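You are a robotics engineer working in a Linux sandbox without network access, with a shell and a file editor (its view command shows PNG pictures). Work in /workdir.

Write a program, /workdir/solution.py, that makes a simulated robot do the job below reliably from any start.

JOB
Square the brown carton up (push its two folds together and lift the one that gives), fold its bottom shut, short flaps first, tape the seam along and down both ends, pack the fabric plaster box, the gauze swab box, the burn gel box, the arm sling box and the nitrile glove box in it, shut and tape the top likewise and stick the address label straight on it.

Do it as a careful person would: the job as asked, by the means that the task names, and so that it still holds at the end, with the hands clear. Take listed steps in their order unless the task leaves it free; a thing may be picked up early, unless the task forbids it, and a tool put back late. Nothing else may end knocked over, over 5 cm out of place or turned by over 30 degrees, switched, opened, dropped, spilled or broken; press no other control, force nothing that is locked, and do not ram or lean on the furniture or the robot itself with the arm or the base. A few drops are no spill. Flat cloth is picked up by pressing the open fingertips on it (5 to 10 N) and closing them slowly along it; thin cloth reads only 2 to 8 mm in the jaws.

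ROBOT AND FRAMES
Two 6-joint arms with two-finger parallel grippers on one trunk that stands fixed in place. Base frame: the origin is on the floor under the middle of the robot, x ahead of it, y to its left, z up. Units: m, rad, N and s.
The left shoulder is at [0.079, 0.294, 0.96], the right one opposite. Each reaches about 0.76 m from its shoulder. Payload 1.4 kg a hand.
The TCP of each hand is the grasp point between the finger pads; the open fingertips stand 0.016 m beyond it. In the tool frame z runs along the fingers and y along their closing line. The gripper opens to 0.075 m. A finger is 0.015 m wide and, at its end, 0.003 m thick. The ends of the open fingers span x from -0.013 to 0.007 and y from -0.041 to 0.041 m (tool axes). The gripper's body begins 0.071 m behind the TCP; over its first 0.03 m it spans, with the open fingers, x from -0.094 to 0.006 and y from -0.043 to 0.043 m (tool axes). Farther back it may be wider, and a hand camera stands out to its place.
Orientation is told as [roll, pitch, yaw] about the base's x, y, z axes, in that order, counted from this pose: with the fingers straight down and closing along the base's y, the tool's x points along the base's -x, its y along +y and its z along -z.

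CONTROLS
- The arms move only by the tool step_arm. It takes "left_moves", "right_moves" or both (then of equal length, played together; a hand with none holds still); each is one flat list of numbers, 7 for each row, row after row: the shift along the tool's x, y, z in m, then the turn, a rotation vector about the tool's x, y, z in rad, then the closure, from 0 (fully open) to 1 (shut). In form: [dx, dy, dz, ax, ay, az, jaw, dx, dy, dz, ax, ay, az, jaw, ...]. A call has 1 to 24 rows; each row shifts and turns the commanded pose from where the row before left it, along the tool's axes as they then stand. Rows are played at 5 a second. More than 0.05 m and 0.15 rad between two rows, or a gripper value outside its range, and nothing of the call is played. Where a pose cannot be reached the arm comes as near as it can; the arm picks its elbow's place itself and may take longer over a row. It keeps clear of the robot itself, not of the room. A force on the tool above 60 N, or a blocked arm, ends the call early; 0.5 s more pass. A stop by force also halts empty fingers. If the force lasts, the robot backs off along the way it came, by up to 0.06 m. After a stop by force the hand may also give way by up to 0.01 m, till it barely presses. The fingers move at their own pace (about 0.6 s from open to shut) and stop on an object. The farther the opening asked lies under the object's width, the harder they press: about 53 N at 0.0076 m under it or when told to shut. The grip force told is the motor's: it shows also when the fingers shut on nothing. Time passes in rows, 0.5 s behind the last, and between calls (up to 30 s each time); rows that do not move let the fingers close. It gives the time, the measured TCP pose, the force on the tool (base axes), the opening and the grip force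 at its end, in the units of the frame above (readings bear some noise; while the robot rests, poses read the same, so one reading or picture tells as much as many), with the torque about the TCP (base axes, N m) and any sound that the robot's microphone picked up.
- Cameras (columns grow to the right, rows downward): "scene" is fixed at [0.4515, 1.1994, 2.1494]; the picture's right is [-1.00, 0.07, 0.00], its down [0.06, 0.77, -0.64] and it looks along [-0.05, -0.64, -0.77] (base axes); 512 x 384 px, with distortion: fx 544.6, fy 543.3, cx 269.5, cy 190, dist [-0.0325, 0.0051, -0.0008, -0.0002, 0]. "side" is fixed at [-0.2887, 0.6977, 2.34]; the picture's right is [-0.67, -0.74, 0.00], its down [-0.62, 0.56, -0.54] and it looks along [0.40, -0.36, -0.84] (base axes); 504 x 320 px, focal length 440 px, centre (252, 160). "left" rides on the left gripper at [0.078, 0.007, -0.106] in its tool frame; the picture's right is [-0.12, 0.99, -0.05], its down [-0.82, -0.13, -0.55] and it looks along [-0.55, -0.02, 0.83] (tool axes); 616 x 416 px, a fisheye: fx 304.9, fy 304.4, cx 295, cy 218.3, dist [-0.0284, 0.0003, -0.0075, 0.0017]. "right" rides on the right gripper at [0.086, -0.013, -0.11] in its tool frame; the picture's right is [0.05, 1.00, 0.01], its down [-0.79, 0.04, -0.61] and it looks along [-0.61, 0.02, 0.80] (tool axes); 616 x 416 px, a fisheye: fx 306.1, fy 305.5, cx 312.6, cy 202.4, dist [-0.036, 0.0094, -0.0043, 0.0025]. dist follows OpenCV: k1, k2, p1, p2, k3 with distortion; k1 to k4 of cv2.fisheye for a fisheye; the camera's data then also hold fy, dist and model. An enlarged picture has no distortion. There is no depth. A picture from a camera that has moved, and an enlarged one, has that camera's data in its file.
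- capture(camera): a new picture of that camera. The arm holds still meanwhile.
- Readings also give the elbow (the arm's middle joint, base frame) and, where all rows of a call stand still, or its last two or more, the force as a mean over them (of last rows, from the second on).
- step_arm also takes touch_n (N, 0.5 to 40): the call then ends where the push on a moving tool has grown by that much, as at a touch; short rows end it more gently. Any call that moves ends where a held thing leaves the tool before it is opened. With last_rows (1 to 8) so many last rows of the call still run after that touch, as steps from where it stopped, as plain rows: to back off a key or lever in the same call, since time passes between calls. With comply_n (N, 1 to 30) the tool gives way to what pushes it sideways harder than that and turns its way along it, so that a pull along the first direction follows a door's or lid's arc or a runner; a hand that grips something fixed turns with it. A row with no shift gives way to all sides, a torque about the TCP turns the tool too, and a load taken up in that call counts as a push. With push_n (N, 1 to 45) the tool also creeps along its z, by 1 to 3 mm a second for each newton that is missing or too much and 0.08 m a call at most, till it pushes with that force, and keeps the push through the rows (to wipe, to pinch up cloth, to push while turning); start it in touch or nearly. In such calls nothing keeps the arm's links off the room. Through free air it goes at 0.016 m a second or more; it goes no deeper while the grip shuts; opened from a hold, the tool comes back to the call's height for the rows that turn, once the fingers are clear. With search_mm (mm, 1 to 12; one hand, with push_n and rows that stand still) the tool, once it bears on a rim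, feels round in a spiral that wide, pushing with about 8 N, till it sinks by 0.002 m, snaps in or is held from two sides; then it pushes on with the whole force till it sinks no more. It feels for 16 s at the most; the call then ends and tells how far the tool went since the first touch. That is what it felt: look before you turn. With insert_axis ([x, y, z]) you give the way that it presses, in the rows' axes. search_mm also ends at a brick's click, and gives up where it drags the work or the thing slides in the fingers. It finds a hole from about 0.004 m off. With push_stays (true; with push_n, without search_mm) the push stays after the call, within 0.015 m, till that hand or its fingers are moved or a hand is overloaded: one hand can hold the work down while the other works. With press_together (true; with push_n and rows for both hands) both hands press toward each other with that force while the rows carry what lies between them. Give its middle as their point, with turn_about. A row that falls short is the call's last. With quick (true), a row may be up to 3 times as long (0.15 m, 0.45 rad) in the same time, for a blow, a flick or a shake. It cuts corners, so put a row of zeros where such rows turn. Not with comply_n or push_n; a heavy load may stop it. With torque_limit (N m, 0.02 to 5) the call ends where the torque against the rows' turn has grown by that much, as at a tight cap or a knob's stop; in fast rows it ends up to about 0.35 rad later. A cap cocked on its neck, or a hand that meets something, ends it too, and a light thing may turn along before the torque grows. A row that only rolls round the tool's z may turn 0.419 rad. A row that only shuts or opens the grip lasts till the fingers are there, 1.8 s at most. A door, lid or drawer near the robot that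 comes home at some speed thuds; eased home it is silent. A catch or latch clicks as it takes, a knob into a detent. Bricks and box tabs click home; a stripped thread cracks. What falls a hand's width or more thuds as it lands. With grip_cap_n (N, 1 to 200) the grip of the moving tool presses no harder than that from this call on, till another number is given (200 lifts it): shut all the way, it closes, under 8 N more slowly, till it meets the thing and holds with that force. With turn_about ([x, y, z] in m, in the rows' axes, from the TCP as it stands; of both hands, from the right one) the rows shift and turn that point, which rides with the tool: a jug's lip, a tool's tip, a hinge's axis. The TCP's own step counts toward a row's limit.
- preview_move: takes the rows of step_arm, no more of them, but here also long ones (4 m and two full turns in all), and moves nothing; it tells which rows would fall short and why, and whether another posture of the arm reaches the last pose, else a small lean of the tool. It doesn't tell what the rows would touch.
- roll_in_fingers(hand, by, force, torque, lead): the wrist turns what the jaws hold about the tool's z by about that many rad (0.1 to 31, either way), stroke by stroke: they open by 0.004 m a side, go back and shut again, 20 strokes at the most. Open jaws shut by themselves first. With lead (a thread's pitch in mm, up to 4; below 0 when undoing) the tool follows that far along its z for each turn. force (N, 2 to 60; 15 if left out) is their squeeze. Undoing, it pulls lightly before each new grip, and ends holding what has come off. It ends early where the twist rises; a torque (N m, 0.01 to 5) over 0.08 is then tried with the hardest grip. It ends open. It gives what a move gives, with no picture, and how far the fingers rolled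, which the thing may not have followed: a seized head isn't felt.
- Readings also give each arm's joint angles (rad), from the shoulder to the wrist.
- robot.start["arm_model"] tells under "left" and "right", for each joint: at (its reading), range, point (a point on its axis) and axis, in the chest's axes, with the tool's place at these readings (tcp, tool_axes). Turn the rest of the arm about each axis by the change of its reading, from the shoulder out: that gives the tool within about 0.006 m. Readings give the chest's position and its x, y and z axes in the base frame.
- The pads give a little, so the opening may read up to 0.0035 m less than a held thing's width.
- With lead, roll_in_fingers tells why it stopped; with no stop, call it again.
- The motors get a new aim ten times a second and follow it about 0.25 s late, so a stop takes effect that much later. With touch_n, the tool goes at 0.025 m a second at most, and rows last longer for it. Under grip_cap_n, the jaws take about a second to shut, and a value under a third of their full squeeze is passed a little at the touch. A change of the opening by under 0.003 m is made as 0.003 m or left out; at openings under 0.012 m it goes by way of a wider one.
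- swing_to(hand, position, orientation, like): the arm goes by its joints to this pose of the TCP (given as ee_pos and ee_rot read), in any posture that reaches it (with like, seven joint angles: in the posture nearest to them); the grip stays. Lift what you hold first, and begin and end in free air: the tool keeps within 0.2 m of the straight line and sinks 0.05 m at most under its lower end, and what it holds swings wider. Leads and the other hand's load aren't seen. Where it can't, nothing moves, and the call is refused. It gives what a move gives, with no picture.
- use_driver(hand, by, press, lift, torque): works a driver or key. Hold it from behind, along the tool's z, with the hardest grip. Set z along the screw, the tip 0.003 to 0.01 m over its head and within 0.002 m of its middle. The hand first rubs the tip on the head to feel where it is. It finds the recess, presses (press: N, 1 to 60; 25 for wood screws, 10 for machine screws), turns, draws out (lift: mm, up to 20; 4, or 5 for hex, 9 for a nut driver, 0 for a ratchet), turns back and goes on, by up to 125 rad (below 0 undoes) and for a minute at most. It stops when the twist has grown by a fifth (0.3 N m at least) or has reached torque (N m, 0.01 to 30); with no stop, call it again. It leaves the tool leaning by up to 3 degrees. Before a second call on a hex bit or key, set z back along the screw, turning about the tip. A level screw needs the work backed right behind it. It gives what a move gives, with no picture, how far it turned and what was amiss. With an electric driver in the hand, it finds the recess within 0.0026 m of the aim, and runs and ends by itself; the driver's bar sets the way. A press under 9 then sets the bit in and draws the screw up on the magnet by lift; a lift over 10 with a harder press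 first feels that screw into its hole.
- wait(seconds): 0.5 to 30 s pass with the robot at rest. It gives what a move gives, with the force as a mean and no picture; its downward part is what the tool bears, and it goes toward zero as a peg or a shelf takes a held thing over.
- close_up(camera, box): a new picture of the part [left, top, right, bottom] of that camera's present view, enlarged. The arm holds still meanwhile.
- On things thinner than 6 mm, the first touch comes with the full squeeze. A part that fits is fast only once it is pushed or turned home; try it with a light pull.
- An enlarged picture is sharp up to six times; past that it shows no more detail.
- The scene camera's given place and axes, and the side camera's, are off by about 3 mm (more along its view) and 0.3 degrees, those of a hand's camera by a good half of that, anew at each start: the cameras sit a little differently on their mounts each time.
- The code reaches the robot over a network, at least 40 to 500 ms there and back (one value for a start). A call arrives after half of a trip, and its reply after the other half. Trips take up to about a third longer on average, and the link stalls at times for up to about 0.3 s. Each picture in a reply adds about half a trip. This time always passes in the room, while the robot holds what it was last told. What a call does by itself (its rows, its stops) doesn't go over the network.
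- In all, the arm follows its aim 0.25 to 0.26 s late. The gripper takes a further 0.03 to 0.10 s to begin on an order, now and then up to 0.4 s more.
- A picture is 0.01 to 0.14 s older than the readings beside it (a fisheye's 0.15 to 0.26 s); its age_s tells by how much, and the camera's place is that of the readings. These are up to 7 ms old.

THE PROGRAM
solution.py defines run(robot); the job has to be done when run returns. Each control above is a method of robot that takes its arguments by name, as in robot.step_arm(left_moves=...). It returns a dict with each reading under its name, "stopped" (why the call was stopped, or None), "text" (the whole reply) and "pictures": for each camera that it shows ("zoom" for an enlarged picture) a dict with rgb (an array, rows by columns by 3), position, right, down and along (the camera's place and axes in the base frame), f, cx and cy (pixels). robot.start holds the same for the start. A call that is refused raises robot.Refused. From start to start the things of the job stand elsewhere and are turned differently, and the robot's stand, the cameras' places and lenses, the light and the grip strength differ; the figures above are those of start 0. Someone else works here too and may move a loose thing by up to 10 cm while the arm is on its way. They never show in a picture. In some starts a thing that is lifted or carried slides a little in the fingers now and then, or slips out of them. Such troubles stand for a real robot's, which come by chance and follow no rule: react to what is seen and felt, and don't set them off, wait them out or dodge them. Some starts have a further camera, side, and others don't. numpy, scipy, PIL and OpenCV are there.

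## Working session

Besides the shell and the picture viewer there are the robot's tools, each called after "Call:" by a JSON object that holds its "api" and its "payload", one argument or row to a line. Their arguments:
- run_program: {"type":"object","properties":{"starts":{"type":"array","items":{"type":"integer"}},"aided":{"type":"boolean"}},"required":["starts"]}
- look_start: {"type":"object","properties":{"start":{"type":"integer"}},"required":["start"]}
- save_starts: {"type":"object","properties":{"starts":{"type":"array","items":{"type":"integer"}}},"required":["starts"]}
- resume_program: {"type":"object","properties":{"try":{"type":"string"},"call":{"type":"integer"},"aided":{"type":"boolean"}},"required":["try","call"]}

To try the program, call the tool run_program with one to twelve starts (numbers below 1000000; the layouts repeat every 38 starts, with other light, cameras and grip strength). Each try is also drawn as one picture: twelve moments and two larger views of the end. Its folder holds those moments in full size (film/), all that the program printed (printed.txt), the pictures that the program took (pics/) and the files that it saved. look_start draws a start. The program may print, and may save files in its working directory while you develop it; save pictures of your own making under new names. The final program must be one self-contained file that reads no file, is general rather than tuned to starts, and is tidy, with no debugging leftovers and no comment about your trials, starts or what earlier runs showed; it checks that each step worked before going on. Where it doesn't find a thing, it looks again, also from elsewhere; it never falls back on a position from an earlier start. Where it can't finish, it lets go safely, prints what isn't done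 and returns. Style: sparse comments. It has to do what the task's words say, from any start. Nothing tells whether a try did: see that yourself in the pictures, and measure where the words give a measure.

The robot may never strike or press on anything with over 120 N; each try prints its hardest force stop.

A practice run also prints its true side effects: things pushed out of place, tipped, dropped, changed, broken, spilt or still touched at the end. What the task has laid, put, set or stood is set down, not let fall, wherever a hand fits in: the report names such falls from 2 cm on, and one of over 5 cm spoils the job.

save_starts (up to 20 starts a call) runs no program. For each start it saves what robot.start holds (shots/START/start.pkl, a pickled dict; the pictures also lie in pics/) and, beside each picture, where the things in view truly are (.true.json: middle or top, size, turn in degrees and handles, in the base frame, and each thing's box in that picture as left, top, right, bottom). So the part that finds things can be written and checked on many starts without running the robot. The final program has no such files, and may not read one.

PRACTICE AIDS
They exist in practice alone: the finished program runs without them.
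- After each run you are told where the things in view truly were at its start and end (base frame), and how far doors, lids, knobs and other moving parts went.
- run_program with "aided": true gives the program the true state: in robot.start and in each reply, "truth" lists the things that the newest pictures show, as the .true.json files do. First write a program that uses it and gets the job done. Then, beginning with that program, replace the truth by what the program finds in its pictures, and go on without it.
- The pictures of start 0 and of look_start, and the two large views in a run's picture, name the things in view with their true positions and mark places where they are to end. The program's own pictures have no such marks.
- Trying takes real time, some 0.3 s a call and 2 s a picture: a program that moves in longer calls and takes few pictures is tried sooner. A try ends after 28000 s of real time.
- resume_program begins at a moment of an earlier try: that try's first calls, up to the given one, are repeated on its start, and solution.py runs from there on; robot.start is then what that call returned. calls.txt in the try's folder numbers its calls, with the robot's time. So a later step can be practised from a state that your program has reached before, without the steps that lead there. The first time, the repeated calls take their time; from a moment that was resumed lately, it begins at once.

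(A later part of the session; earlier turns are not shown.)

Call:
{"api": "run_program", "payload": {
  "starts": [415,491,464,466,471,474,480,482,485],
  "aided": true
}}

```text
start 415: the program ran to its end; ended at 1959 s after 1201 calls; force stops 0; side effects: none; picture: runs/154_start415/film.png
truly, at the start (base frame, m): brown carton middle [0.508, 0.161, 0.75], turned -75.0 degrees; fabric plaster box middle [0.508, -0.338, 0.761], turned -114.0 degrees; brown carton inside top [0.465, 0.149, 0.827], turned -75.0 degrees; gauze swab box middle [0.424, 0.501, 0.766], turned 15.0 degrees; burn gel box middle [0.625, -0.316, 0.763], turned -109.0 degrees; arm sling box middle [0.577, 0.506, 0.763], turned 18.0 degrees; nitrile glove box middle [0.45, 0.351, 0.764], turned 92.0 degrees; address label middle [0.667, 0.426, 0.823], turned -89.0 degrees; red tape gun middle [0.608, -0.162, 0.777], turned -10.0 degrees; brown carton right bottom flap middle [0.474, -0.04, 0.753], turned to -0.0 degrees (shut 90.0, open 0.0)
truly, at the end (base frame, m): brown carton middle [0.618, 0.148, 0.801], turned -51.0 degrees; brown carton inside top [0.558, 0.099, 0.756], turned -51.0 degrees; burn gel box middle [0.569, 0.045, 0.801], turned -58.0 degrees; address label middle [0.53, 0.074, 0.853], turned -140.0 degrees
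truly, parts that move: brown carton right bottom flap turns from 90 (shut) to 0 (open) degrees: -0 at the start, -0 to 139.9 on the way, 89.7 at the end; brown carton left bottom flap turns from 90 (shut) to 0 (open) degrees: 0 at the start, 0 to 147.3 on the way, 89.7 at the end; brown carton left wall turns from 90 (shut) to 0 (open) degrees: 2 at the start, 2 to 135 on the way, 89.3 at the end; brown carton front bottom flap turns from 90 (shut) to 0 (open) degrees: 0 at the start, 0 to 90.3 on the way, 90 at the end; brown carton left top flap turns from 90 (shut) to 0 (open) degrees: 0 at the start, 0 to 132.1 on the way, 89.9 at the end; brown carton front top flap turns from 90 (shut) to 0 (open) degrees: 0 at the start, -0.9 to 90.3 on the way, 90.1 at the end; brown carton back bottom flap turns from 90 (shut) to 0 (open) degrees: 0 at the start, -9.3 to 90.3 on the way, 90 at the end; brown carton back wall turns from 90 (shut) to 0 (open) degrees: 178 at the start, 45 to 178 on the way, 90.7 at the end
trouble: the nitrile glove box is no longer where it was
  543 confirm:183<take:48<fetch:177<bring:185<pack_one:70<persist:29
trouble: the left arm finds no free way
  831 travel:155<hover:176<press_short_flaps:59<fold_short_flaps:81<persist:
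DONE 1199 calls 2907 s 332 MB

start 491: the program ran to its end; ended at 2023 s after 1136 calls; force stops 0; side effects: none; picture: runs/154_start491/film.png
truly, at the start (base frame, m): brown carton middle [0.508, 0.161, 0.75], turned -75.0 degrees; fabric plaster box middle [0.508, -0.338, 0.761], turned -114.0 degrees; brown carton inside top [0.465, 0.149, 0.827], turned -75.0 degrees; gauze swab box middle [0.424, 0.501, 0.766], turned 15.0 degrees; burn gel box middle [0.625, -0.316, 0.763], turned -109.0 degrees; arm sling box middle [0.577, 0.506, 0.763], turned 18.0 degrees; nitrile glove box middle [0.45, 0.351, 0.764], turned 92.0 degrees; address label middle [0.667, 0.426, 0.823], turned -89.0 degrees; brown carton left bottom flap middle [0.417, 0.172, 0.756], turned to 0.0 degrees (shut 90.0, open 0.0); brown carton front bottom flap middle [0.422, 0.138, 0.75], turned to 0.0 degrees (shut 90.0, open 0.0); brown carton left wall middle [0.499, 0.194, 0.756], turned to 2.0 degrees (shut 90.0, open 0.0); brown carton back bottom flap middle [0.461, -0.007, 0.759], turned to 0.0 degrees (shut 90.0, open 0.0); brown carton right bottom flap middle [0.474, -0.04, 0.753], turned to -0.0 degrees (shut 90.0, open 0.0); brown carton left top flap middle [0.581, 0.216, 0.756], turned to 0.0 degrees (shut 90.0, open 0.0); brown carton back wall middle [0.547, 0.016, 0.759], turned to 178.0 degrees (shut 90.0, open 0.0); brown carton front top flap middle [0.594, 0.184, 0.75], turned to 0.0 degrees (shut 90.0, open 0.0)
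truly, at the end (base frame, m): brown carton middle [0.602, 0.162, 0.801], turned -50.0 degrees; fabric plaster box middle [0.541, 0.179, 0.768], turned -62.0 degrees; brown carton inside top [0.543, 0.113, 0.756], turned -50.0 degrees; gauze swab box middle [0.6, 0.106, 0.775], turned 137.0 degrees; burn gel box middle [0.554, 0.059, 0.801], turned -57.0 degrees; arm sling box middle [0.562, 0.139, 0.8], turned 137.0 degrees; nitrile glove box middle [0.556, 0.055, 0.771], turned -61.0 degrees; address label middle [0.515, 0.086, 0.853], turned -140.0 degrees
truly, parts that move: brown carton left bottom flap turns from 90 (shut) to 0 (open) degrees: 0 at the start, 0 to 146.3 on the way, 89.7 at the end; brown carton front bottom flap turns from 90 (shut) to 0 (open) degrees: 0 at the start, 0 to 90.3 on the way, 90 at the end; brown carton left wall turns from 90 (shut) to 0 (open) degrees: 2 at the start, 2 to 135 on the way, 88.8 at the end; brown carton back bottom flap turns from 90 (shut) to 0 (open) degrees: 0 at the start, -9 to 90.4 on the way, 90 at the end; brown carton right bottom flap turns from 90 (shut) to 0 (open) degrees: -0 at the start, -0 to 156.2 on the way, 89.7 at the end; brown carton left top flap turns from 90 (shut) to 0 (open) degrees: 0 at the start, 0 to 118.9 on the way, 89.8 at the end; brown carton back wall turns from 90 (shut) to 0 (open) degrees: 178 at the start, 45 to 178 on the way, 91.2 at the end; brown carton front top flap turns from 90 (shut) to 0 (open) degrees: 0 at the start, -1.6 to 90.3 on the way, 90.1 at the end
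trouble: the left arm finds no free way
  770 travel:155<hover:176<press_short_flaps:59<fold_short_flaps:81<persist:
DONE 1134 calls 2878 s 341 MB

start 464: the program ran to its end; ended at 1853 s after 1148 calls; force stops 0; side effects: none; picture: runs/154_start464/film.png
truly, at the start (base frame, m): brown carton middle [0.467, 0.027, 0.748], turned -87.0 degrees; fabric plaster box middle [0.605, -0.509, 0.759], turned 144.0 degrees; brown carton inside top [0.423, 0.025, 0.825], turned -87.0 degrees; gauze swab box middle [0.694, -0.484, 0.765], turned -92.0 degrees; burn gel box middle [0.388, 0.255, 0.761], turned 44.0 degrees; arm sling box middle [0.472, 0.371, 0.761], turned 14.0 degrees; nitrile glove box middle [0.511, 0.288, 0.762], turned -165.0 degrees; address label middle [0.616, 0.325, 0.822], turned -79.0 degrees; brown carton back bottom flap middle [0.385, -0.127, 0.758], turned to 0.0 degrees (shut 90.0, open 0.0); brown carton front bottom flap middle [0.378, 0.023, 0.748], turned to 0.0 degrees (shut 90.0, open 0.0); brown carton left bottom flap middle [0.381, 0.058, 0.755], turned to 0.0 degrees (shut 90.0, open 0.0); brown carton back wall middle [0.474, -0.123, 0.758], turned to 178.0 degrees (shut 90.0, open 0.0); brown carton left wall middle [0.465, 0.062, 0.755], turned to 2.0 degrees (shut 90.0, open 0.0); brown carton back top flap middle [0.563, -0.118, 0.758], turned to 0.0 degrees (shut 90.0, open 0.0); brown carton front top flap middle [0.556, 0.031, 0.748], turned to 0.0 degrees (shut 90.0, open 0.0); brown carton left top flap middle [0.55, 0.066, 0.755], turned to 0.0 degrees (shut 90.0, open 0.0)
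truly, at the end (base frame, m): brown carton middle [0.535, 0.012, 0.799], turned -35.0 degrees; fabric plaster box middle [0.517, -0.099, 0.766], turned -43.0 degrees; gauze swab box middle [0.482, 0.005, 0.772], turned 135.0 degrees; burn gel box middle [0.519, -0.102, 0.793], turned 134.0 degrees; arm sling box middle [0.517, -0.022, 0.802], turned 152.0 degrees; nitrile glove box middle [0.558, -0.048, 0.769], turned -29.0 degrees; address label middle [0.476, -0.079, 0.852], turned -124.0 degrees
truly, parts that move: brown carton back bottom flap turns from 90 (shut) to 0 (open) degrees: 0 at the start, -9.4 to 90.3 on the way, 90 at the end; brown carton front bottom flap turns from 90 (shut) to 0 (open) degrees: 0 at the start, 0 to 90.3 on the way, 90 at the end; brown carton left bottom flap turns from 90 (shut) to 0 (open) degrees: 0 at the start, 0 to 143.9 on the way, 89.7 at the end; brown carton back wall turns from 90 (shut) to 0 (open) degrees: 178 at the start, 45 to 178 on the way, 91.7 at the end; brown carton left wall turns from 90 (shut) to 0 (open) degrees: 2 at the start, 2 to 135 on the way, 88.3 at the end; brown carton back top flap turns from 90 (shut) to 0 (open) degrees: 0 at the start, -7.5 to 90.3 on the way, 90.2 at the end; brown carton front top flap turns from 90 (shut) to 0 (open) degrees: 0 at the start, -1 to 90.3 on the way, 90.2 at the end; brown carton left top flap turns from 90 (shut) to 0 (open) degrees: 0 at the start, -0.2 to 135.2 on the way, 89.9 at the end
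DONE 1147 calls 2789 s 331 MB

start 466: the program ran to its end; ended at 2246 s after 1279 calls; force stops 0; side effects: none; picture: runs/154_start466/film.png
truly, at the start (base frame, m): brown carton middle [0.481, 0.203, 0.746], turned -79.0 degrees; fabric plaster box middle [0.456, 0.537, 0.757], turned -111.0 degrees; brown carton inside top [0.437, 0.194, 0.823], turned -79.0 degrees; gauze swab box middle [0.34, 0.413, 0.763], turned -79.0 degrees; burn gel box middle [0.731, -0.268, 0.759], turned -37.0 degrees; arm sling box middle [0.548, 0.401, 0.759], turned -46.0 degrees; nitrile glove box middle [0.517, -0.263, 0.76], turned 75.0 degrees; address label middle [0.578, 0.542, 0.819], turned -71.0 degrees; brown carton back bottom flap middle [0.423, 0.039, 0.755], turned to 0.0 degrees (shut 90.0, open 0.0); brown carton front bottom flap middle [0.394, 0.186, 0.746], turned to 0.0 degrees (shut 90.0, open 0.0); brown carton left bottom flap middle [0.391, 0.221, 0.753], turned to 0.0 degrees (shut 90.0, open 0.0); brown carton back wall middle [0.51, 0.056, 0.755], turned to 178.0 degrees (shut 90.0, open 0.0); brown carton left wall middle [0.474, 0.237, 0.753], turned to 2.0 degrees (shut 90.0, open 0.0); brown carton left top flap middle [0.557, 0.254, 0.753], turned to 0.0 degrees (shut 90.0, open 0.0); brown carton back top flap middle [0.597, 0.073, 0.755], turned to 0.0 degrees (shut 90.0, open 0.0); brown carton front top flap middle [0.568, 0.22, 0.746], turned to 0.0 degrees (shut 90.0, open 0.0)
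truly, at the end (base frame, m): brown carton middle [0.557, 0.192, 0.797], turned -52.0 degrees; fabric plaster box middle [0.502, 0.095, 0.794], turned -59.0 degrees; brown carton inside top [0.496, 0.145, 0.752], turned -52.0 degrees; gauze swab box middle [0.559, 0.134, 0.771], turned 136.0 degrees; burn gel box middle [0.517, 0.173, 0.801], turned 125.0 degrees; arm sling box middle [0.506, 0.087, 0.766], turned 119.0 degrees; nitrile glove box middle [0.497, 0.207, 0.767], turned 119.0 degrees; address label middle [0.467, 0.123, 0.849], turned -143.0 degrees; brown carton left wall middle [0.428, 0.232, 0.797], turned to 89.2 degrees (shut 90.0, open 0.0); brown carton left top flap middle [0.452, 0.202, 0.844], turned to 89.9 degrees (shut 90.0, open 0.0)
truly, parts that move: brown carton back bottom flap turns from 90 (shut) to 0 (open) degrees: 0 at the start, -8.5 to 90.3 on the way, 90 at the end; brown carton front bottom flap turns from 90 (shut) to 0 (open) degrees: 0 at the start, 0 to 90.3 on the way, 90 at the end; brown carton left bottom flap turns from 90 (shut) to 0 (open) degrees: 0 at the start, 0 to 144.5 on the way, 89.7 at the end; brown carton back wall turns from 90 (shut) to 0 (open) degrees: 178 at the start, 45 to 178 on the way, 90.8 at the end; brown carton left wall turns from 90 (shut) to 0 (open) degrees: 2 at the start, 2 to 135 on the way, 89.2 at the end; brown carton left top flap turns from 90 (shut) to 0 (open) degrees: 0 at the start, -0.1 to 111.7 on the way, 89.9 at the end; brown carton back top flap turns from 90 (shut) to 0 (open) degrees: 0 at the start, -7.1 to 90.3 on the way, 90.2 at the end; brown carton front top flap turns from 90 (shut) to 0 (open) degrees: 0 at the start, -1.4 to 90.3 on the way, 90.1 at the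 end
trouble: the nitrile glove box is no longer where it was
  76 confirm:183<take:48<relay:143<put_aside:168<passes:89<make_room:113<pe
trouble: the arm sling box is no longer where it was
  632 confirm:183<take:48<relay:143<put_aside:168<fetch:179<bring:185<pack_o
trouble: the nitrile glove box has slipped out of the fingers
  730 withdraw:187<take:59<relay:143<put_aside:168<fetch:179<bring:185<pack_
DONE 1279 calls 3267 s 346 MB

start 471: the program ran to its end; ended at 1635 s after 1045 calls; force stops 0; side effects: none; picture: runs/154_start471/film.png
truly, at the start (base frame, m): fabric plaster box middle [0.535, -0.282, 0.746], turned -38.0 degrees; brown carton inside top [0.443, 0.208, 0.812], turned -79.0 degrees; gauze swab box middle [0.394, 0.459, 0.751], turned 94.0 degrees; burn gel box middle [0.396, 0.539, 0.747], turned 23.0 degrees; arm sling box middle [0.32, 0.409, 0.747], turned 100.0 degrees; nitrile glove box middle [0.632, -0.329, 0.748], turned -104.0 degrees; address label middle [0.566, 0.481, 0.808], turned -79.0 degrees; brown carton back bottom flap middle [0.427, 0.053, 0.744], turned to 0.0 degrees (shut 90.0, open 0.0); brown carton front bottom flap middle [0.4, 0.2, 0.735], turned to 0.0 degrees (shut 90.0, open 0.0); brown carton back wall middle [0.514, 0.069, 0.744], turned to 178.0 degrees (shut 90.0, open 0.0); brown carton left bottom flap middle [0.397, 0.236, 0.742], turned to 0.0 degrees (shut 90.0, open 0.0); brown carton left wall middle [0.48, 0.251, 0.742], turned to 2.0 degrees (shut 90.0, open 0.0); brown carton back top flap middle [0.602, 0.086, 0.744], turned to 0.0 degrees (shut 90.0, open 0.0); red tape gun middle [0.568, -0.126, 0.762], turned 3.0 degrees; brown carton front top flap middle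 [0.574, 0.233, 0.735], turned to 0.0 degrees (shut 90.0, open 0.0); brown carton left top flap middle [0.564, 0.267, 0.742], turned to 0.0 degrees (shut 90.0, open 0.0)
truly, at the end (base frame, m): brown carton middle [0.529, 0.186, 0.786], turned -46.0 degrees; fabric plaster box middle [0.474, 0.197, 0.753], turned 128.0 degrees; brown carton inside top [0.474, 0.133, 0.741], turned -46.0 degrees; gauze swab box middle [0.533, 0.132, 0.759], turned -38.0 degrees; burn gel box middle [0.493, 0.159, 0.785], turned 136.0 degrees; arm sling box middle [0.48, 0.08, 0.754], turned -46.0 degrees; nitrile glove box middle [0.483, 0.082, 0.783], turned -51.0 degrees; address label middle [0.447, 0.104, 0.838], turned -136.0 degrees; brown carton left wall middle [0.397, 0.212, 0.786], turned to 88.5 degrees (shut 90.0, open 0.0); brown carton left top flap middle [0.424, 0.185, 0.833], turned to 89.9 degrees (shut 90.0, open 0.0)
truly, parts that move: brown carton back bottom flap turns from 90 (shut) to 0 (open) degrees: 0 at the start, -7.3 to 90.3 on the way, 90 at the end; brown carton front bottom flap turns from 90 (shut) to 0 (open) degrees: 0 at the start, 0 to 90.3 on the way, 90 at the end; brown carton back wall turns from 90 (shut) to 0 (open) degrees: 178 at the start, 45 to 178 on the way, 91.5 at the end; brown carton left bottom flap turns from 90 (shut) to 0 (open) degrees: 0 at the start, 0 to 148.4 on the way, 89.7 at the end; brown carton left wall turns from 90 (shut) to 0 (open) degrees: 2 at the start, 2 to 135 on the way, 88.5 at the end; brown carton back top flap turns from 90 (shut) to 0 (open) degrees: 0 at the start, -6.8 to 90.3 on the way, 90.2 at the end; brown carton front top flap turns from 90 (shut) to 0 (open) degrees: 0 at the start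, -1.5 to 90.3 on the way, 90.2 at the end; brown carton left top flap turns from 90 (shut) to 0 (open) degrees: 0 at the start, -1.5 to 120.4 on the way, 89.9 at the end
DONE 1045 calls 2438 s 341 MB

start 474: the program ran to its end; ended at 1525 s after 743 calls; force stops 0; side effects: none; picture: runs/154_start474/film.png
truly, at the start (base frame, m): brown carton middle [0.392, 0.218, 0.747], turned -71.0 degrees; fabric plaster box middle [0.274, 0.37, 0.757], turned -168.0 degrees; brown carton inside top [0.35, 0.203, 0.823], turned -71.0 degrees; gauze swab box middle [0.685, -0.18, 0.763], turned 3.0 degrees; burn gel box middle [0.318, 0.488, 0.759], turned 90.0 degrees; arm sling box middle [0.524, -0.27, 0.759], turned -15.0 degrees; nitrile glove box middle [0.25, 0.49, 0.76], turned -78.0 degrees; address label middle [0.501, 0.555, 0.82], turned -49.0 degrees; brown carton back bottom flap middle [0.357, 0.047, 0.756], turned to 0.0 degrees (shut 90.0, open 0.0); brown carton back wall middle [0.441, 0.077, 0.756], turned to 178.0 degrees (shut 90.0, open 0.0); brown carton front bottom flap middle [0.308, 0.189, 0.747], turned to 0.0 degrees (shut 90.0, open 0.0); brown carton left bottom flap middle [0.3, 0.223, 0.753], turned to 0.0 degrees (shut 90.0, open 0.0); brown carton left wall middle [0.38, 0.251, 0.753], turned to 2.0 degrees (shut 90.0, open 0.0); brown carton left top flap middle [0.461, 0.279, 0.753], turned to 0.0 degrees (shut 90.0, open 0.0); brown carton back top flap middle [0.525, 0.106, 0.756], turned to 0.0 degrees (shut 90.0, open 0.0); brown carton front top flap middle [0.476, 0.247, 0.747], turned to 0.0 degrees (shut 90.0, open 0.0)
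truly, at the end (base frame, m): brown carton middle [0.46, -0.011, 0.825], turned -113.0 degrees; fabric plaster box middle [0.498, 0.448, 0.757], turned 104.0 degrees; gauze swab box middle [0.685, -0.18, 0.763], turned 3.0 degrees; burn gel box middle [0.318, 0.488, 0.759], turned 90.0 degrees; arm sling box middle [0.524, -0.27, 0.759], turned -15.0 degrees; nitrile glove box middle [0.25, 0.49, 0.76], turned -78.0 degrees; address label middle [0.501, 0.555, 0.82], turned -49.0 degrees; brown carton back top flap middle [0.326, 0.07, 0.91], turned to -0.5 degrees (shut 90.0, open 0.0); brown carton left top flap middle [0.439, 0.139, 0.876], turned to 1.0 degrees (shut 90.0, open 0.0); brown carton back wall middle [0.317, 0.047, 0.825], turned to 90.7 degrees (shut 90.0, open 0.0); brown carton left wall middle [0.43, 0.117, 0.794], turned to 89.3 degrees (shut 90.0, open 0.0); brown carton right wall middle [0.347, -0.081, 0.856], turned to 89.3 degrees (shut 90.0, open 0.0); brown carton right top flap middle [0.356, -0.058, 0.938], turned to 1.5 degrees (shut 90.0, open 0.0)
truly, parts that move: brown carton back bottom flap turns from 90 (shut) to 0 (open) degrees: 0 at the start, -13 to 90.3 on the way, 89.9 at the end; brown carton back wall turns from 90 (shut) to 0 (open) degrees: 178 at the start, 45 to 178 on the way, 90.7 at the end; brown carton front bottom flap turns from 90 (shut) to 0 (open) degrees: 0 at the start, 0 to 90.3 on the way, 89.9 at the end; brown carton left bottom flap turns from 90 (shut) to 0 (open) degrees: 0 at the start, 0 to 141.3 on the way, 89.9 at the end; brown carton left wall turns from 90 (shut) to 0 (open) degrees: 2 at the start, 2 to 135 on the way, 89.3 at the end; brown carton left top flap turns from 90 (shut)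 to 0 (open) degrees: 0 at the start, 0 to 1.4 on the way, 1 at the end; brown carton back top flap turns from 90 (shut) to 0 (open) degrees: 0 at the start, -7 to 6.9 on the way, -0.5 at the end; brown carton front top flap turns from 90 (shut) to 0 (open) degrees: 0 at the start, -0.8 to 2.3 on the way, -0.3 at the end
trouble: the carton is not to be found
  516 seek:174<find:177<stand_up:196<stand:223<persist:29
trouble: the carton is not to be found
  556 seek:174<find:177<review:209<persist:28
trouble: the carton is not to be found
  598 seek:174<find:177<review:209<persist:28
trouble: the carton is not to be found
  699 seek:174<find:177<confirm:181<stand_up:186<stand:223<persist:29
trouble: the carton is not to be found
  737 seek:174<find:177<review:209<persist:28
FAILED turn the carton over 743 the carton is not to be found seek:174<find:177<review:209<persist:28

start 480: the program ran to its end; ended at 2316 s after 1258 calls; force stops 0; side effects: none; picture: runs/154_start480/film.png
truly, at the start (base frame, m): brown carton middle [0.518, 0.137, 0.744], turned -90.0 degrees; fabric plaster box middle [0.389, 0.297, 0.754], turned 136.0 degrees; brown carton inside top [0.474, 0.137, 0.82], turned -90.0 degrees; gauze swab box middle [0.524, 0.291, 0.759], turned -32.0 degrees; burn gel box middle [0.471, -0.36, 0.756], turned 71.0 degrees; arm sling box middle [0.625, -0.336, 0.756], turned -51.0 degrees; nitrile glove box middle [0.403, 0.435, 0.757], turned 43.0 degrees; address label middle [0.628, 0.336, 0.817], turned -75.0 degrees; red tape gun middle [0.572, -0.217, 0.771], turned 3.0 degrees; brown carton left bottom flap middle [0.433, 0.172, 0.75], turned to 0.0 degrees (shut 90.0, open 0.0)
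truly, at the end (base frame, m): brown carton middle [0.539, -0.005, 0.794], turned -40.0 degrees; fabric plaster box middle [0.507, -0.116, 0.789], turned -50.0 degrees; arm sling box middle [0.511, -0.116, 0.763], turned 140.0 degrees; nitrile glove box middle [0.509, -0.033, 0.795], turned 140.0 degrees; address label middle [0.469, -0.093, 0.847], turned -129.0 degrees
truly, parts that move: brown carton left bottom flap turns from 90 (shut) to 0 (open) degrees: 0 at the start, 0 to 148.8 on the way, 89.7 at the end; brown carton front bottom flap turns from 90 (shut) to 0 (open) degrees: 0 at the start, 0 to 90.3 on the way, 90 at the end; brown carton left wall turns from 90 (shut) to 0 (open) degrees: 2 at the start, 2 to 135 on the way, 89.7 at the end; brown carton left top flap turns from 90 (shut) to 0 (open) degrees: 0 at the start, -1.4 to 146.6 on the way, 89.9 at the end; brown carton front top flap turns from 90 (shut) to 0 (open) degrees: 0 at the start, -0.7 to 90.3 on the way, 90.2 at the end; brown carton back bottom flap turns from 90 (shut) to 0 (open) degrees: 0 at the start, -9.7 to 90.3 on the way, 90 at the end; brown carton back wall turns from 90 (shut) to 0 (open) degrees: 178 at the start, 45 to 178 on the way, 90.3 at the end; brown carton right bottom flap turns from 90 (shut) to 0 (open) degrees: -0 at the start, -0 to 137.2 on the way, 89.7 at the end
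trouble: the arm sling box has slipped out of the fingers
  634 set_down:72<lay:84<bring:186<pack_one:70<persist:29
trouble: the fabric plaster box is no longer where it was
  859 confirm:183<take:48<relay:143<put_aside:168<fetch:179<bring:185<pack_o
DONE 1258 calls 3233 s 321 MB

start 482: the program ran to its end; ended at 1826 s after 1141 calls; force stops 0; side effects: none; picture: runs/154_start482/film.png
truly, at the start (base frame, m): brown carton middle [0.501, 0.252, 0.735], turned -82.0 degrees; fabric plaster box middle [0.548, -0.244, 0.744], turned -94.0 degrees; brown carton inside top [0.457, 0.245, 0.811], turned -82.0 degrees; gauze swab box middle [0.281, 0.517, 0.75], turned 73.0 degrees; burn gel box middle [0.292, 0.386, 0.746], turned -72.0 degrees; arm sling box middle [0.759, -0.255, 0.746], turned -61.0 degrees; nitrile glove box middle [0.384, 0.437, 0.747], turned -130.0 degrees; address label middle [0.552, 0.501, 0.807], turned -81.0 degrees; brown carton back bottom flap middle [0.433, 0.091, 0.743], turned to 0.0 degrees (shut 90.0, open 0.0); brown carton left bottom flap middle [0.412, 0.275, 0.741], turned to 0.0 degrees (shut 90.0, open 0.0); brown carton front bottom flap middle [0.413, 0.24, 0.735], turned to 0.0 degrees (shut 90.0, open 0.0); brown carton back wall middle [0.521, 0.103, 0.743], turned to 178.0 degrees (shut 90.0, open 0.0); brown carton left wall middle [0.496, 0.287, 0.741], turned to 2.0 degrees (shut 90.0, open 0.0); red tape gun middle [0.573, -0.06, 0.761], turned -42.0 degrees; brown carton back top flap middle [0.609, 0.115, 0.743], turned to 0.0 degrees (shut 90.0, open 0.0); brown carton left top flap middle [0.58, 0.298, 0.741], turned to 0.0 degrees (shut 90.0, open 0.0)
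truly, at the end (base frame, m): brown carton middle [0.502, 0.358, 0.784], turned -45.0 degrees; fabric plaster box middle [0.471, 0.286, 0.762], turned -35.0 degrees; brown carton inside top [0.447, 0.304, 0.74], turned -45.0 degrees; gauze swab box middle [0.462, 0.348, 0.785], turned 130.0 degrees; burn gel box middle [0.511, 0.295, 0.753], turned 136.0 degrees; arm sling box middle [0.446, 0.366, 0.753], turned 133.0 degrees; nitrile glove box middle [0.459, 0.242, 0.754], turned -32.0 degrees; address label middle [0.425, 0.278, 0.837], turned -135.0 degrees; brown carton left top flap middle [0.397, 0.356, 0.831], turned to 89.9 degrees (shut 90.0, open 0.0); brown carton back top flap middle [0.422, 0.275, 0.835], turned to 90.2 degrees (shut 90.0, open 0.0); brown carton left wall middle [0.369, 0.382, 0.785], turned to 88.7 degrees (shut 90.0, open 0.0); brown carton back wall middle [0.395, 0.248, 0.785], turned to 91.3 degrees (shut 90.0, open 0.0); brown carton front top flap middle [0.475, 0.332, 0.835], turned to 90.1 degrees (shut 90.0, open 0.0); brown carton left bottom flap middle [0.397, 0.356, 0.738], turned to 89.7 degrees (shut 90.0, open 0.0); brown carton back bottom flap middle [0.422, 0.275, 0.734], turned to 90.0 degrees (shut 90.0, open 0.0); brown carton front bottom flap middle [0.475, 0.332, 0.734], turned to 90.0 degrees (shut 90.0, open 0.0)
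truly, parts that move: brown carton back bottom flap turns from 90 (shut) to 0 (open) degrees: 0 at the start, -9.4 to 90.3 on the way, 90 at the end; brown carton left bottom flap turns from 90 (shut) to 0 (open) degrees: 0 at the start, 0 to 148.4 on the way, 89.7 at the end; brown carton front bottom flap turns from 90 (shut) to 0 (open) degrees: 0 at the start, -0.4 to 90.3 on the way, 90 at the end; brown carton back wall turns from 90 (shut) to 0 (open) degrees: 178 at the start, 45 to 178 on the way, 91.3 at the end; brown carton left wall turns from 90 (shut) to 0 (open) degrees: 2 at the start, 2 to 135 on the way, 88.7 at the end; brown carton back top flap turns from 90 (shut) to 0 (open) degrees: 0 at the start, -6.5 to 90.3 on the way, 90.2 at the end; brown carton left top flap turns from 90 (shut) to 0 (open) degrees: 0 at the start, -1.5 to 110.9 on the way, 89.9 at the end; brown carton front top flap turns from 90 (shut) to 0 (open) degrees: 0 at the start, -1.3 to 90.3 on the way, 90.1 at the end
DONE 1141 calls 2714 s 350 MB

start 485: the program ran to its end; ended at 2530 s after 1366 calls; force stops 0; side effects: none; picture: runs/154_start485/film.png
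truly, at the start (base frame, m): brown carton middle [0.449, 0.21, 0.734], turned -76.0 degrees; fabric plaster box middle [0.286, 0.416, 0.745], turned -41.0 degrees; brown carton inside top [0.406, 0.199, 0.81], turned -76.0 degrees; gauze swab box middle [0.723, -0.242, 0.751], turned 139.0 degrees; burn gel box middle [0.344, 0.506, 0.747], turned -7.0 degrees; arm sling box middle [0.463, -0.291, 0.747], turned -99.0 degrees; nitrile glove box middle [0.435, 0.386, 0.748], turned -13.0 degrees; address label middle [0.513, 0.478, 0.807], turned -76.0 degrees; brown carton back bottom flap middle [0.399, 0.043, 0.743], turned to 0.0 degrees (shut 90.0, open 0.0); brown carton back wall middle [0.485, 0.064, 0.743], turned to 178.0 degrees (shut 90.0, open 0.0); brown carton front bottom flap middle [0.363, 0.188, 0.734], turned to 0.0 degrees (shut 90.0, open 0.0); brown carton left bottom flap middle [0.358, 0.223, 0.74], turned to 0.0 degrees (shut 90.0, open 0.0); red tape gun middle [0.554, -0.133, 0.761], turned 18.0 degrees; brown carton left wall middle [0.441, 0.244, 0.74], turned to 2.0 degrees (shut 90.0, open 0.0); brown carton back top flap middle [0.571, 0.086, 0.743], turned to 0.0 degrees (shut 90.0, open 0.0); brown carton front top flap middle [0.535, 0.231, 0.734], turned to 0.0 degrees (shut 90.0, open 0.0)
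truly, at the end (base frame, m): brown carton middle [0.507, 0.136, 0.784], turned -58.0 degrees; fabric plaster box middle [0.444, 0.036, 0.752], turned 130.0 degrees; brown carton inside top [0.442, 0.095, 0.74], turned -58.0 degrees; gauze swab box middle [0.498, 0.08, 0.758], turned -47.0 degrees; burn gel box middle [0.463, 0.121, 0.788], turned 115.0 degrees; nitrile glove box middle [0.436, 0.049, 0.781], turned 114.0 degrees; address label middle [0.409, 0.076, 0.837], turned -149.0 degrees; brown carton left wall middle [0.383, 0.19, 0.784], turned to 89.1 degrees (shut 90.0, open 0.0); label feeder middle [0.546, 0.486, 0.769], turned -76.0 degrees
truly, parts that move: brown carton back bottom flap turns from 90 (shut) to 0 (open) degrees: 0 at the start, -13.3 to 90.3 on the way, 90 at the end; brown carton back wall turns from 90 (shut) to 0 (open) degrees: 178 at the start, 45 to 178 on the way, 90.9 at the end; brown carton front bottom flap turns from 90 (shut) to 0 (open) degrees: 0 at the start, -4.5 to 90.3 on the way, 90 at the end; brown carton left bottom flap turns from 90 (shut) to 0 (open) degrees: 0 at the start, -1.5 to 110 on the way, 89.7 at the end; brown carton left wall turns from 90 (shut) to 0 (open) degrees: 2 at the start, 2 to 135 on the way, 89.1 at the end; brown carton back top flap turns from 90 (shut) to 0 (open) degrees: 0 at the start, -7.4 to 90.3 on the way, 90.1 at the end; brown carton front top flap turns from 90 (shut) to 0 (open) degrees: 0 at the start, -0.9 to 90.3 on the way, 90.1 at the end; brown carton left top flap turns from 90 (shut) to 0 (open) degrees: 0 at the start, 0 to 112.9 on the way, 89.8 at the end
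DONE 1366 calls 3522 s 348 MB
```

```bash
cd /workdir; grep -v " SQ " runs/154_start474/log.txt | sed -n '/== 8/,$p' | cut -c1-220 | head -70; head -3 runs/154_start474/log.txt | cut -c1-300; ls runs/154_start474 | tr '\n' ' '; ls runs/154_start474/pics | tail -60 | tr '\n' ' '; grep -c "meet the other" runs/154_start*/log.txt
```

```text
== 8 make room call 441 t=790 real 1219 cpu 78
== 9 turn the carton over call 441 t=790 real 1219 cpu 78
453 SEE carton confirm:181<clasp:111 sisc 47/68 d 0,1,0/0 sh=89 bb=90 fb=90 lb=90 rb=90 ERR -5,1,1/0 sh89 
464 SEE carton clasp:119<tip_over:150 sisc 49/41 d 2,0,-1/0 sh=89 bb=90 fb=90 lb=90 rb=90 ERR -5,3,3/0 sh89 
470 SEE carton confirm:181<stand_up:186 sisc 51/41 d 0,0,0/0 sh=89 bb=90 fb=90 lb=90 rb=90 ERR -5,3,2/0 sh89 
485 MISS carton stand_up:196<stand:223 sisc 21/52 d -5,-14,0/0 sh=89 bb=90 fb=90 lb=90 rb=90 bt=2 ft=2 lt=3 rt=3 ERR 40,-10,-38/23(21,14) sh89 
508 MISS carton seek:171<find:177 siri 27/34 d -4,-2,1/1 sh=89 bb=90 fb=90 lb=90 rb=90 rt=5 ERR 6,-23,-37/1(23,10) sh89 rt=0
516 TROUBLE the carton is not to be found seek:174<find:177<stand_up:196<stand:223<persist:29
525 MISS carton review:209 sisc 24/41 d 24,-4,0/6 sh=89 bb=90 fb=90 lb=90 rb=90 bt=3 ft=4 lt=3 ERR 74,-21,-34/39(14,13) sh89 
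548 MISS carton seek:171<find:177 siri 28/50 d -1,0,1/0 sh=77 bb=90 fb=90 lb=90 rb=90 bt=4 lt=5 rt=3 ERR 30,22,-5/11(27,-82) sh89 
556 TROUBLE the carton is not to be found seek:174<find:177<review:209<persist:28
565 MISS carton review:209 sisc 23/45 d 15,-6,0/-4 sh=88 bb=90 fb=90 lb=90 rb=90 bt=5 lt=7 ERR 68,-33,-30/34(17,9) sh89 lt=1 bt=0
579 MISS carton seek:171<find:177 siri 32/51 d 1,3,1/-1 sh=77 bb=90 fb=90 lb=90 rb=90 bt=8 lt=10 rt=3 ERR 28,21,-3/11(21,-87) sh89 bt=0
590 MISS carton seek:171<find:177 siri 30/42 d -1,-3,1/1 sh=91 bb=90 fb=90 lb=90 rb=90 bt=6 ft=2 lt=5 rt=4 ERR 28,-17,-2/12(22,-86) sh89 bt=0
598 TROUBLE the carton is not to be found seek:174<find:177<review:209<persist:28
607 MISS carton review:209 sisc 24/48 d 14,-9,0/-6 sh=89 bb=90 fb=90 lb=90 rb=90 ft=3 lt=8 ERR 67,-38,-30/33(17,8) sh89 lt=1
621 MISS carton seek:171<find:177 siri 32/54 d -1,-1,0/0 sh=77 bb=90 fb=90 lb=90 rb=90 lt=4 rt=-3 ERR 17,21,-3/15(24,-86) sh89 
632 MISS carton seek:171<find:177 siri 31/39 d -2,-1,0/1 sh=91 bb=90 fb=90 lb=90 rb=90 bt=6 lt=7 rt=4 ERR 29,-17,-2/11(21,-87) sh89 lt=1 bt=0
642 SEE carton seek:171<find:177 sisc 36/77 d -3,0,0/-1 sh=76 bb=90 fb=90 lb=90 rb=90 ft=5 lt=4 ERR 17,24,-3/15(24,-87) sh89 
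644 GAUGE review:211 ft=11(1) rt=0(1) bt=1(0) lt=4(1)
649 MISS tape gu review:221 ri 37/11 d 6,4,0/-4 
655 MISS tape gu seek:171<find:177 scsi 21/1 d -7,3,0/0 
664 SEE tape gu seek:171<find:177 ri 71/87 d 0,1,0/0 
668 MISS carton confirm:181<stand_up:186 sisc 30/68 d 3,1,0/-5 sh=75 bb=90 fb=90 lb=90 rb=90 ft=11 lt=4 ERR 54,-8,1/32(-4,-91) sh89 ft=0
675 MISS carton seek:171<find:177 sileri 25/47 d 6,2,0/-2 sh=76 bb=90 fb=90 lb=90 rb=90 ft=11 lt=3 ERR 13,-85,7/65(32,-91) sh89 ft=0
699 TROUBLE the carton is not to be found seek:174<find:177<confirm:181<stand_up:186<stand:223<persist:29
709 MISS carton review:209 siscle 25/96 d 9,3,0/-6 sh=71 bb=90 fb=90 lb=90 rb=90 ft=9 lt=8 ERR 60,-6,1/31(-5,-91) sh89 lt=1
737 TROUBLE the carton is not to be found seek:174<find:177<review:209<persist:28
FAILED the carton is not to be found seek:174<find:177<review:209<persist:28 
layout 43,8,45 44,8,70 48,-5,45 48,-5,55 67,-30,15
== 0 make room call 66 t=75 real 233 cpu 48
70 SEE fabric  confirm:181<take:48 scle 65/59 d 0,0,0/1 ERR [-6  1  4]/0 tilt0
calls.txt ck_0.pkl ck_1.pkl ck_2.pkl ck_3.pkl ck_4.pkl ck_5.pkl ck_6.pkl ck_7.pkl ck_8.pkl ck_9.pkl ck_cal.pkl film film.png fit log.txt pics printed.txt s_517_scene.png s_557_scene.png s_599_scene.png s_700_scene.png s_738_scene.png solution.py true.txt views.pkl who.txt 750_right.json 750_right.png 755_right.json 755_right.png 756_zoom.json 756_zoom.png 757_zoom.json 757_zoom.png 758_left.json 758_left.png 759_right.json 759_right.png 760_zoom.json 760_zoom.png 767_zoom.json 767_zoom.png 768_zoom.json 768_zoom.png 769_zoom.json 769_zoom.png 770_zoom.json 770_zoom.png 771_zoom.json 771_zoom.png 772_left.json 772_left.png 773_right.json 773_right.png 777_right.json 777_right.png 778_zoom.json 778_zoom.png 779_zoom.json 779_zoom.png 780_left.json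 780_left.png 781_right.json 781_right.png 785_right.json 785_right.png 786_zoom.json 786_zoom.png 787_zoom.json 787_zoom.png 788_left.json 788_left.png 789_right.json 789_right.png 794_right.json 794_right.png 795_zoom.json 795_zoom.png 796_zoom.json 796_zoom.png 797_left.json 797_left.png 798_right.json 798_right.png 799_zoom.json 799_zoom.png runs/154_start415/log.txt:3
runs/154_start464/log.txt:1
runs/154_start466/log.txt:0
runs/154_start471/log.txt:0
runs/154_start474/log.txt:0
runs/154_start480/log.txt:0
runs/154_start482/log.txt:0
runs/154_start485/log.txt:0
runs/154_start491/log.txt:3
```

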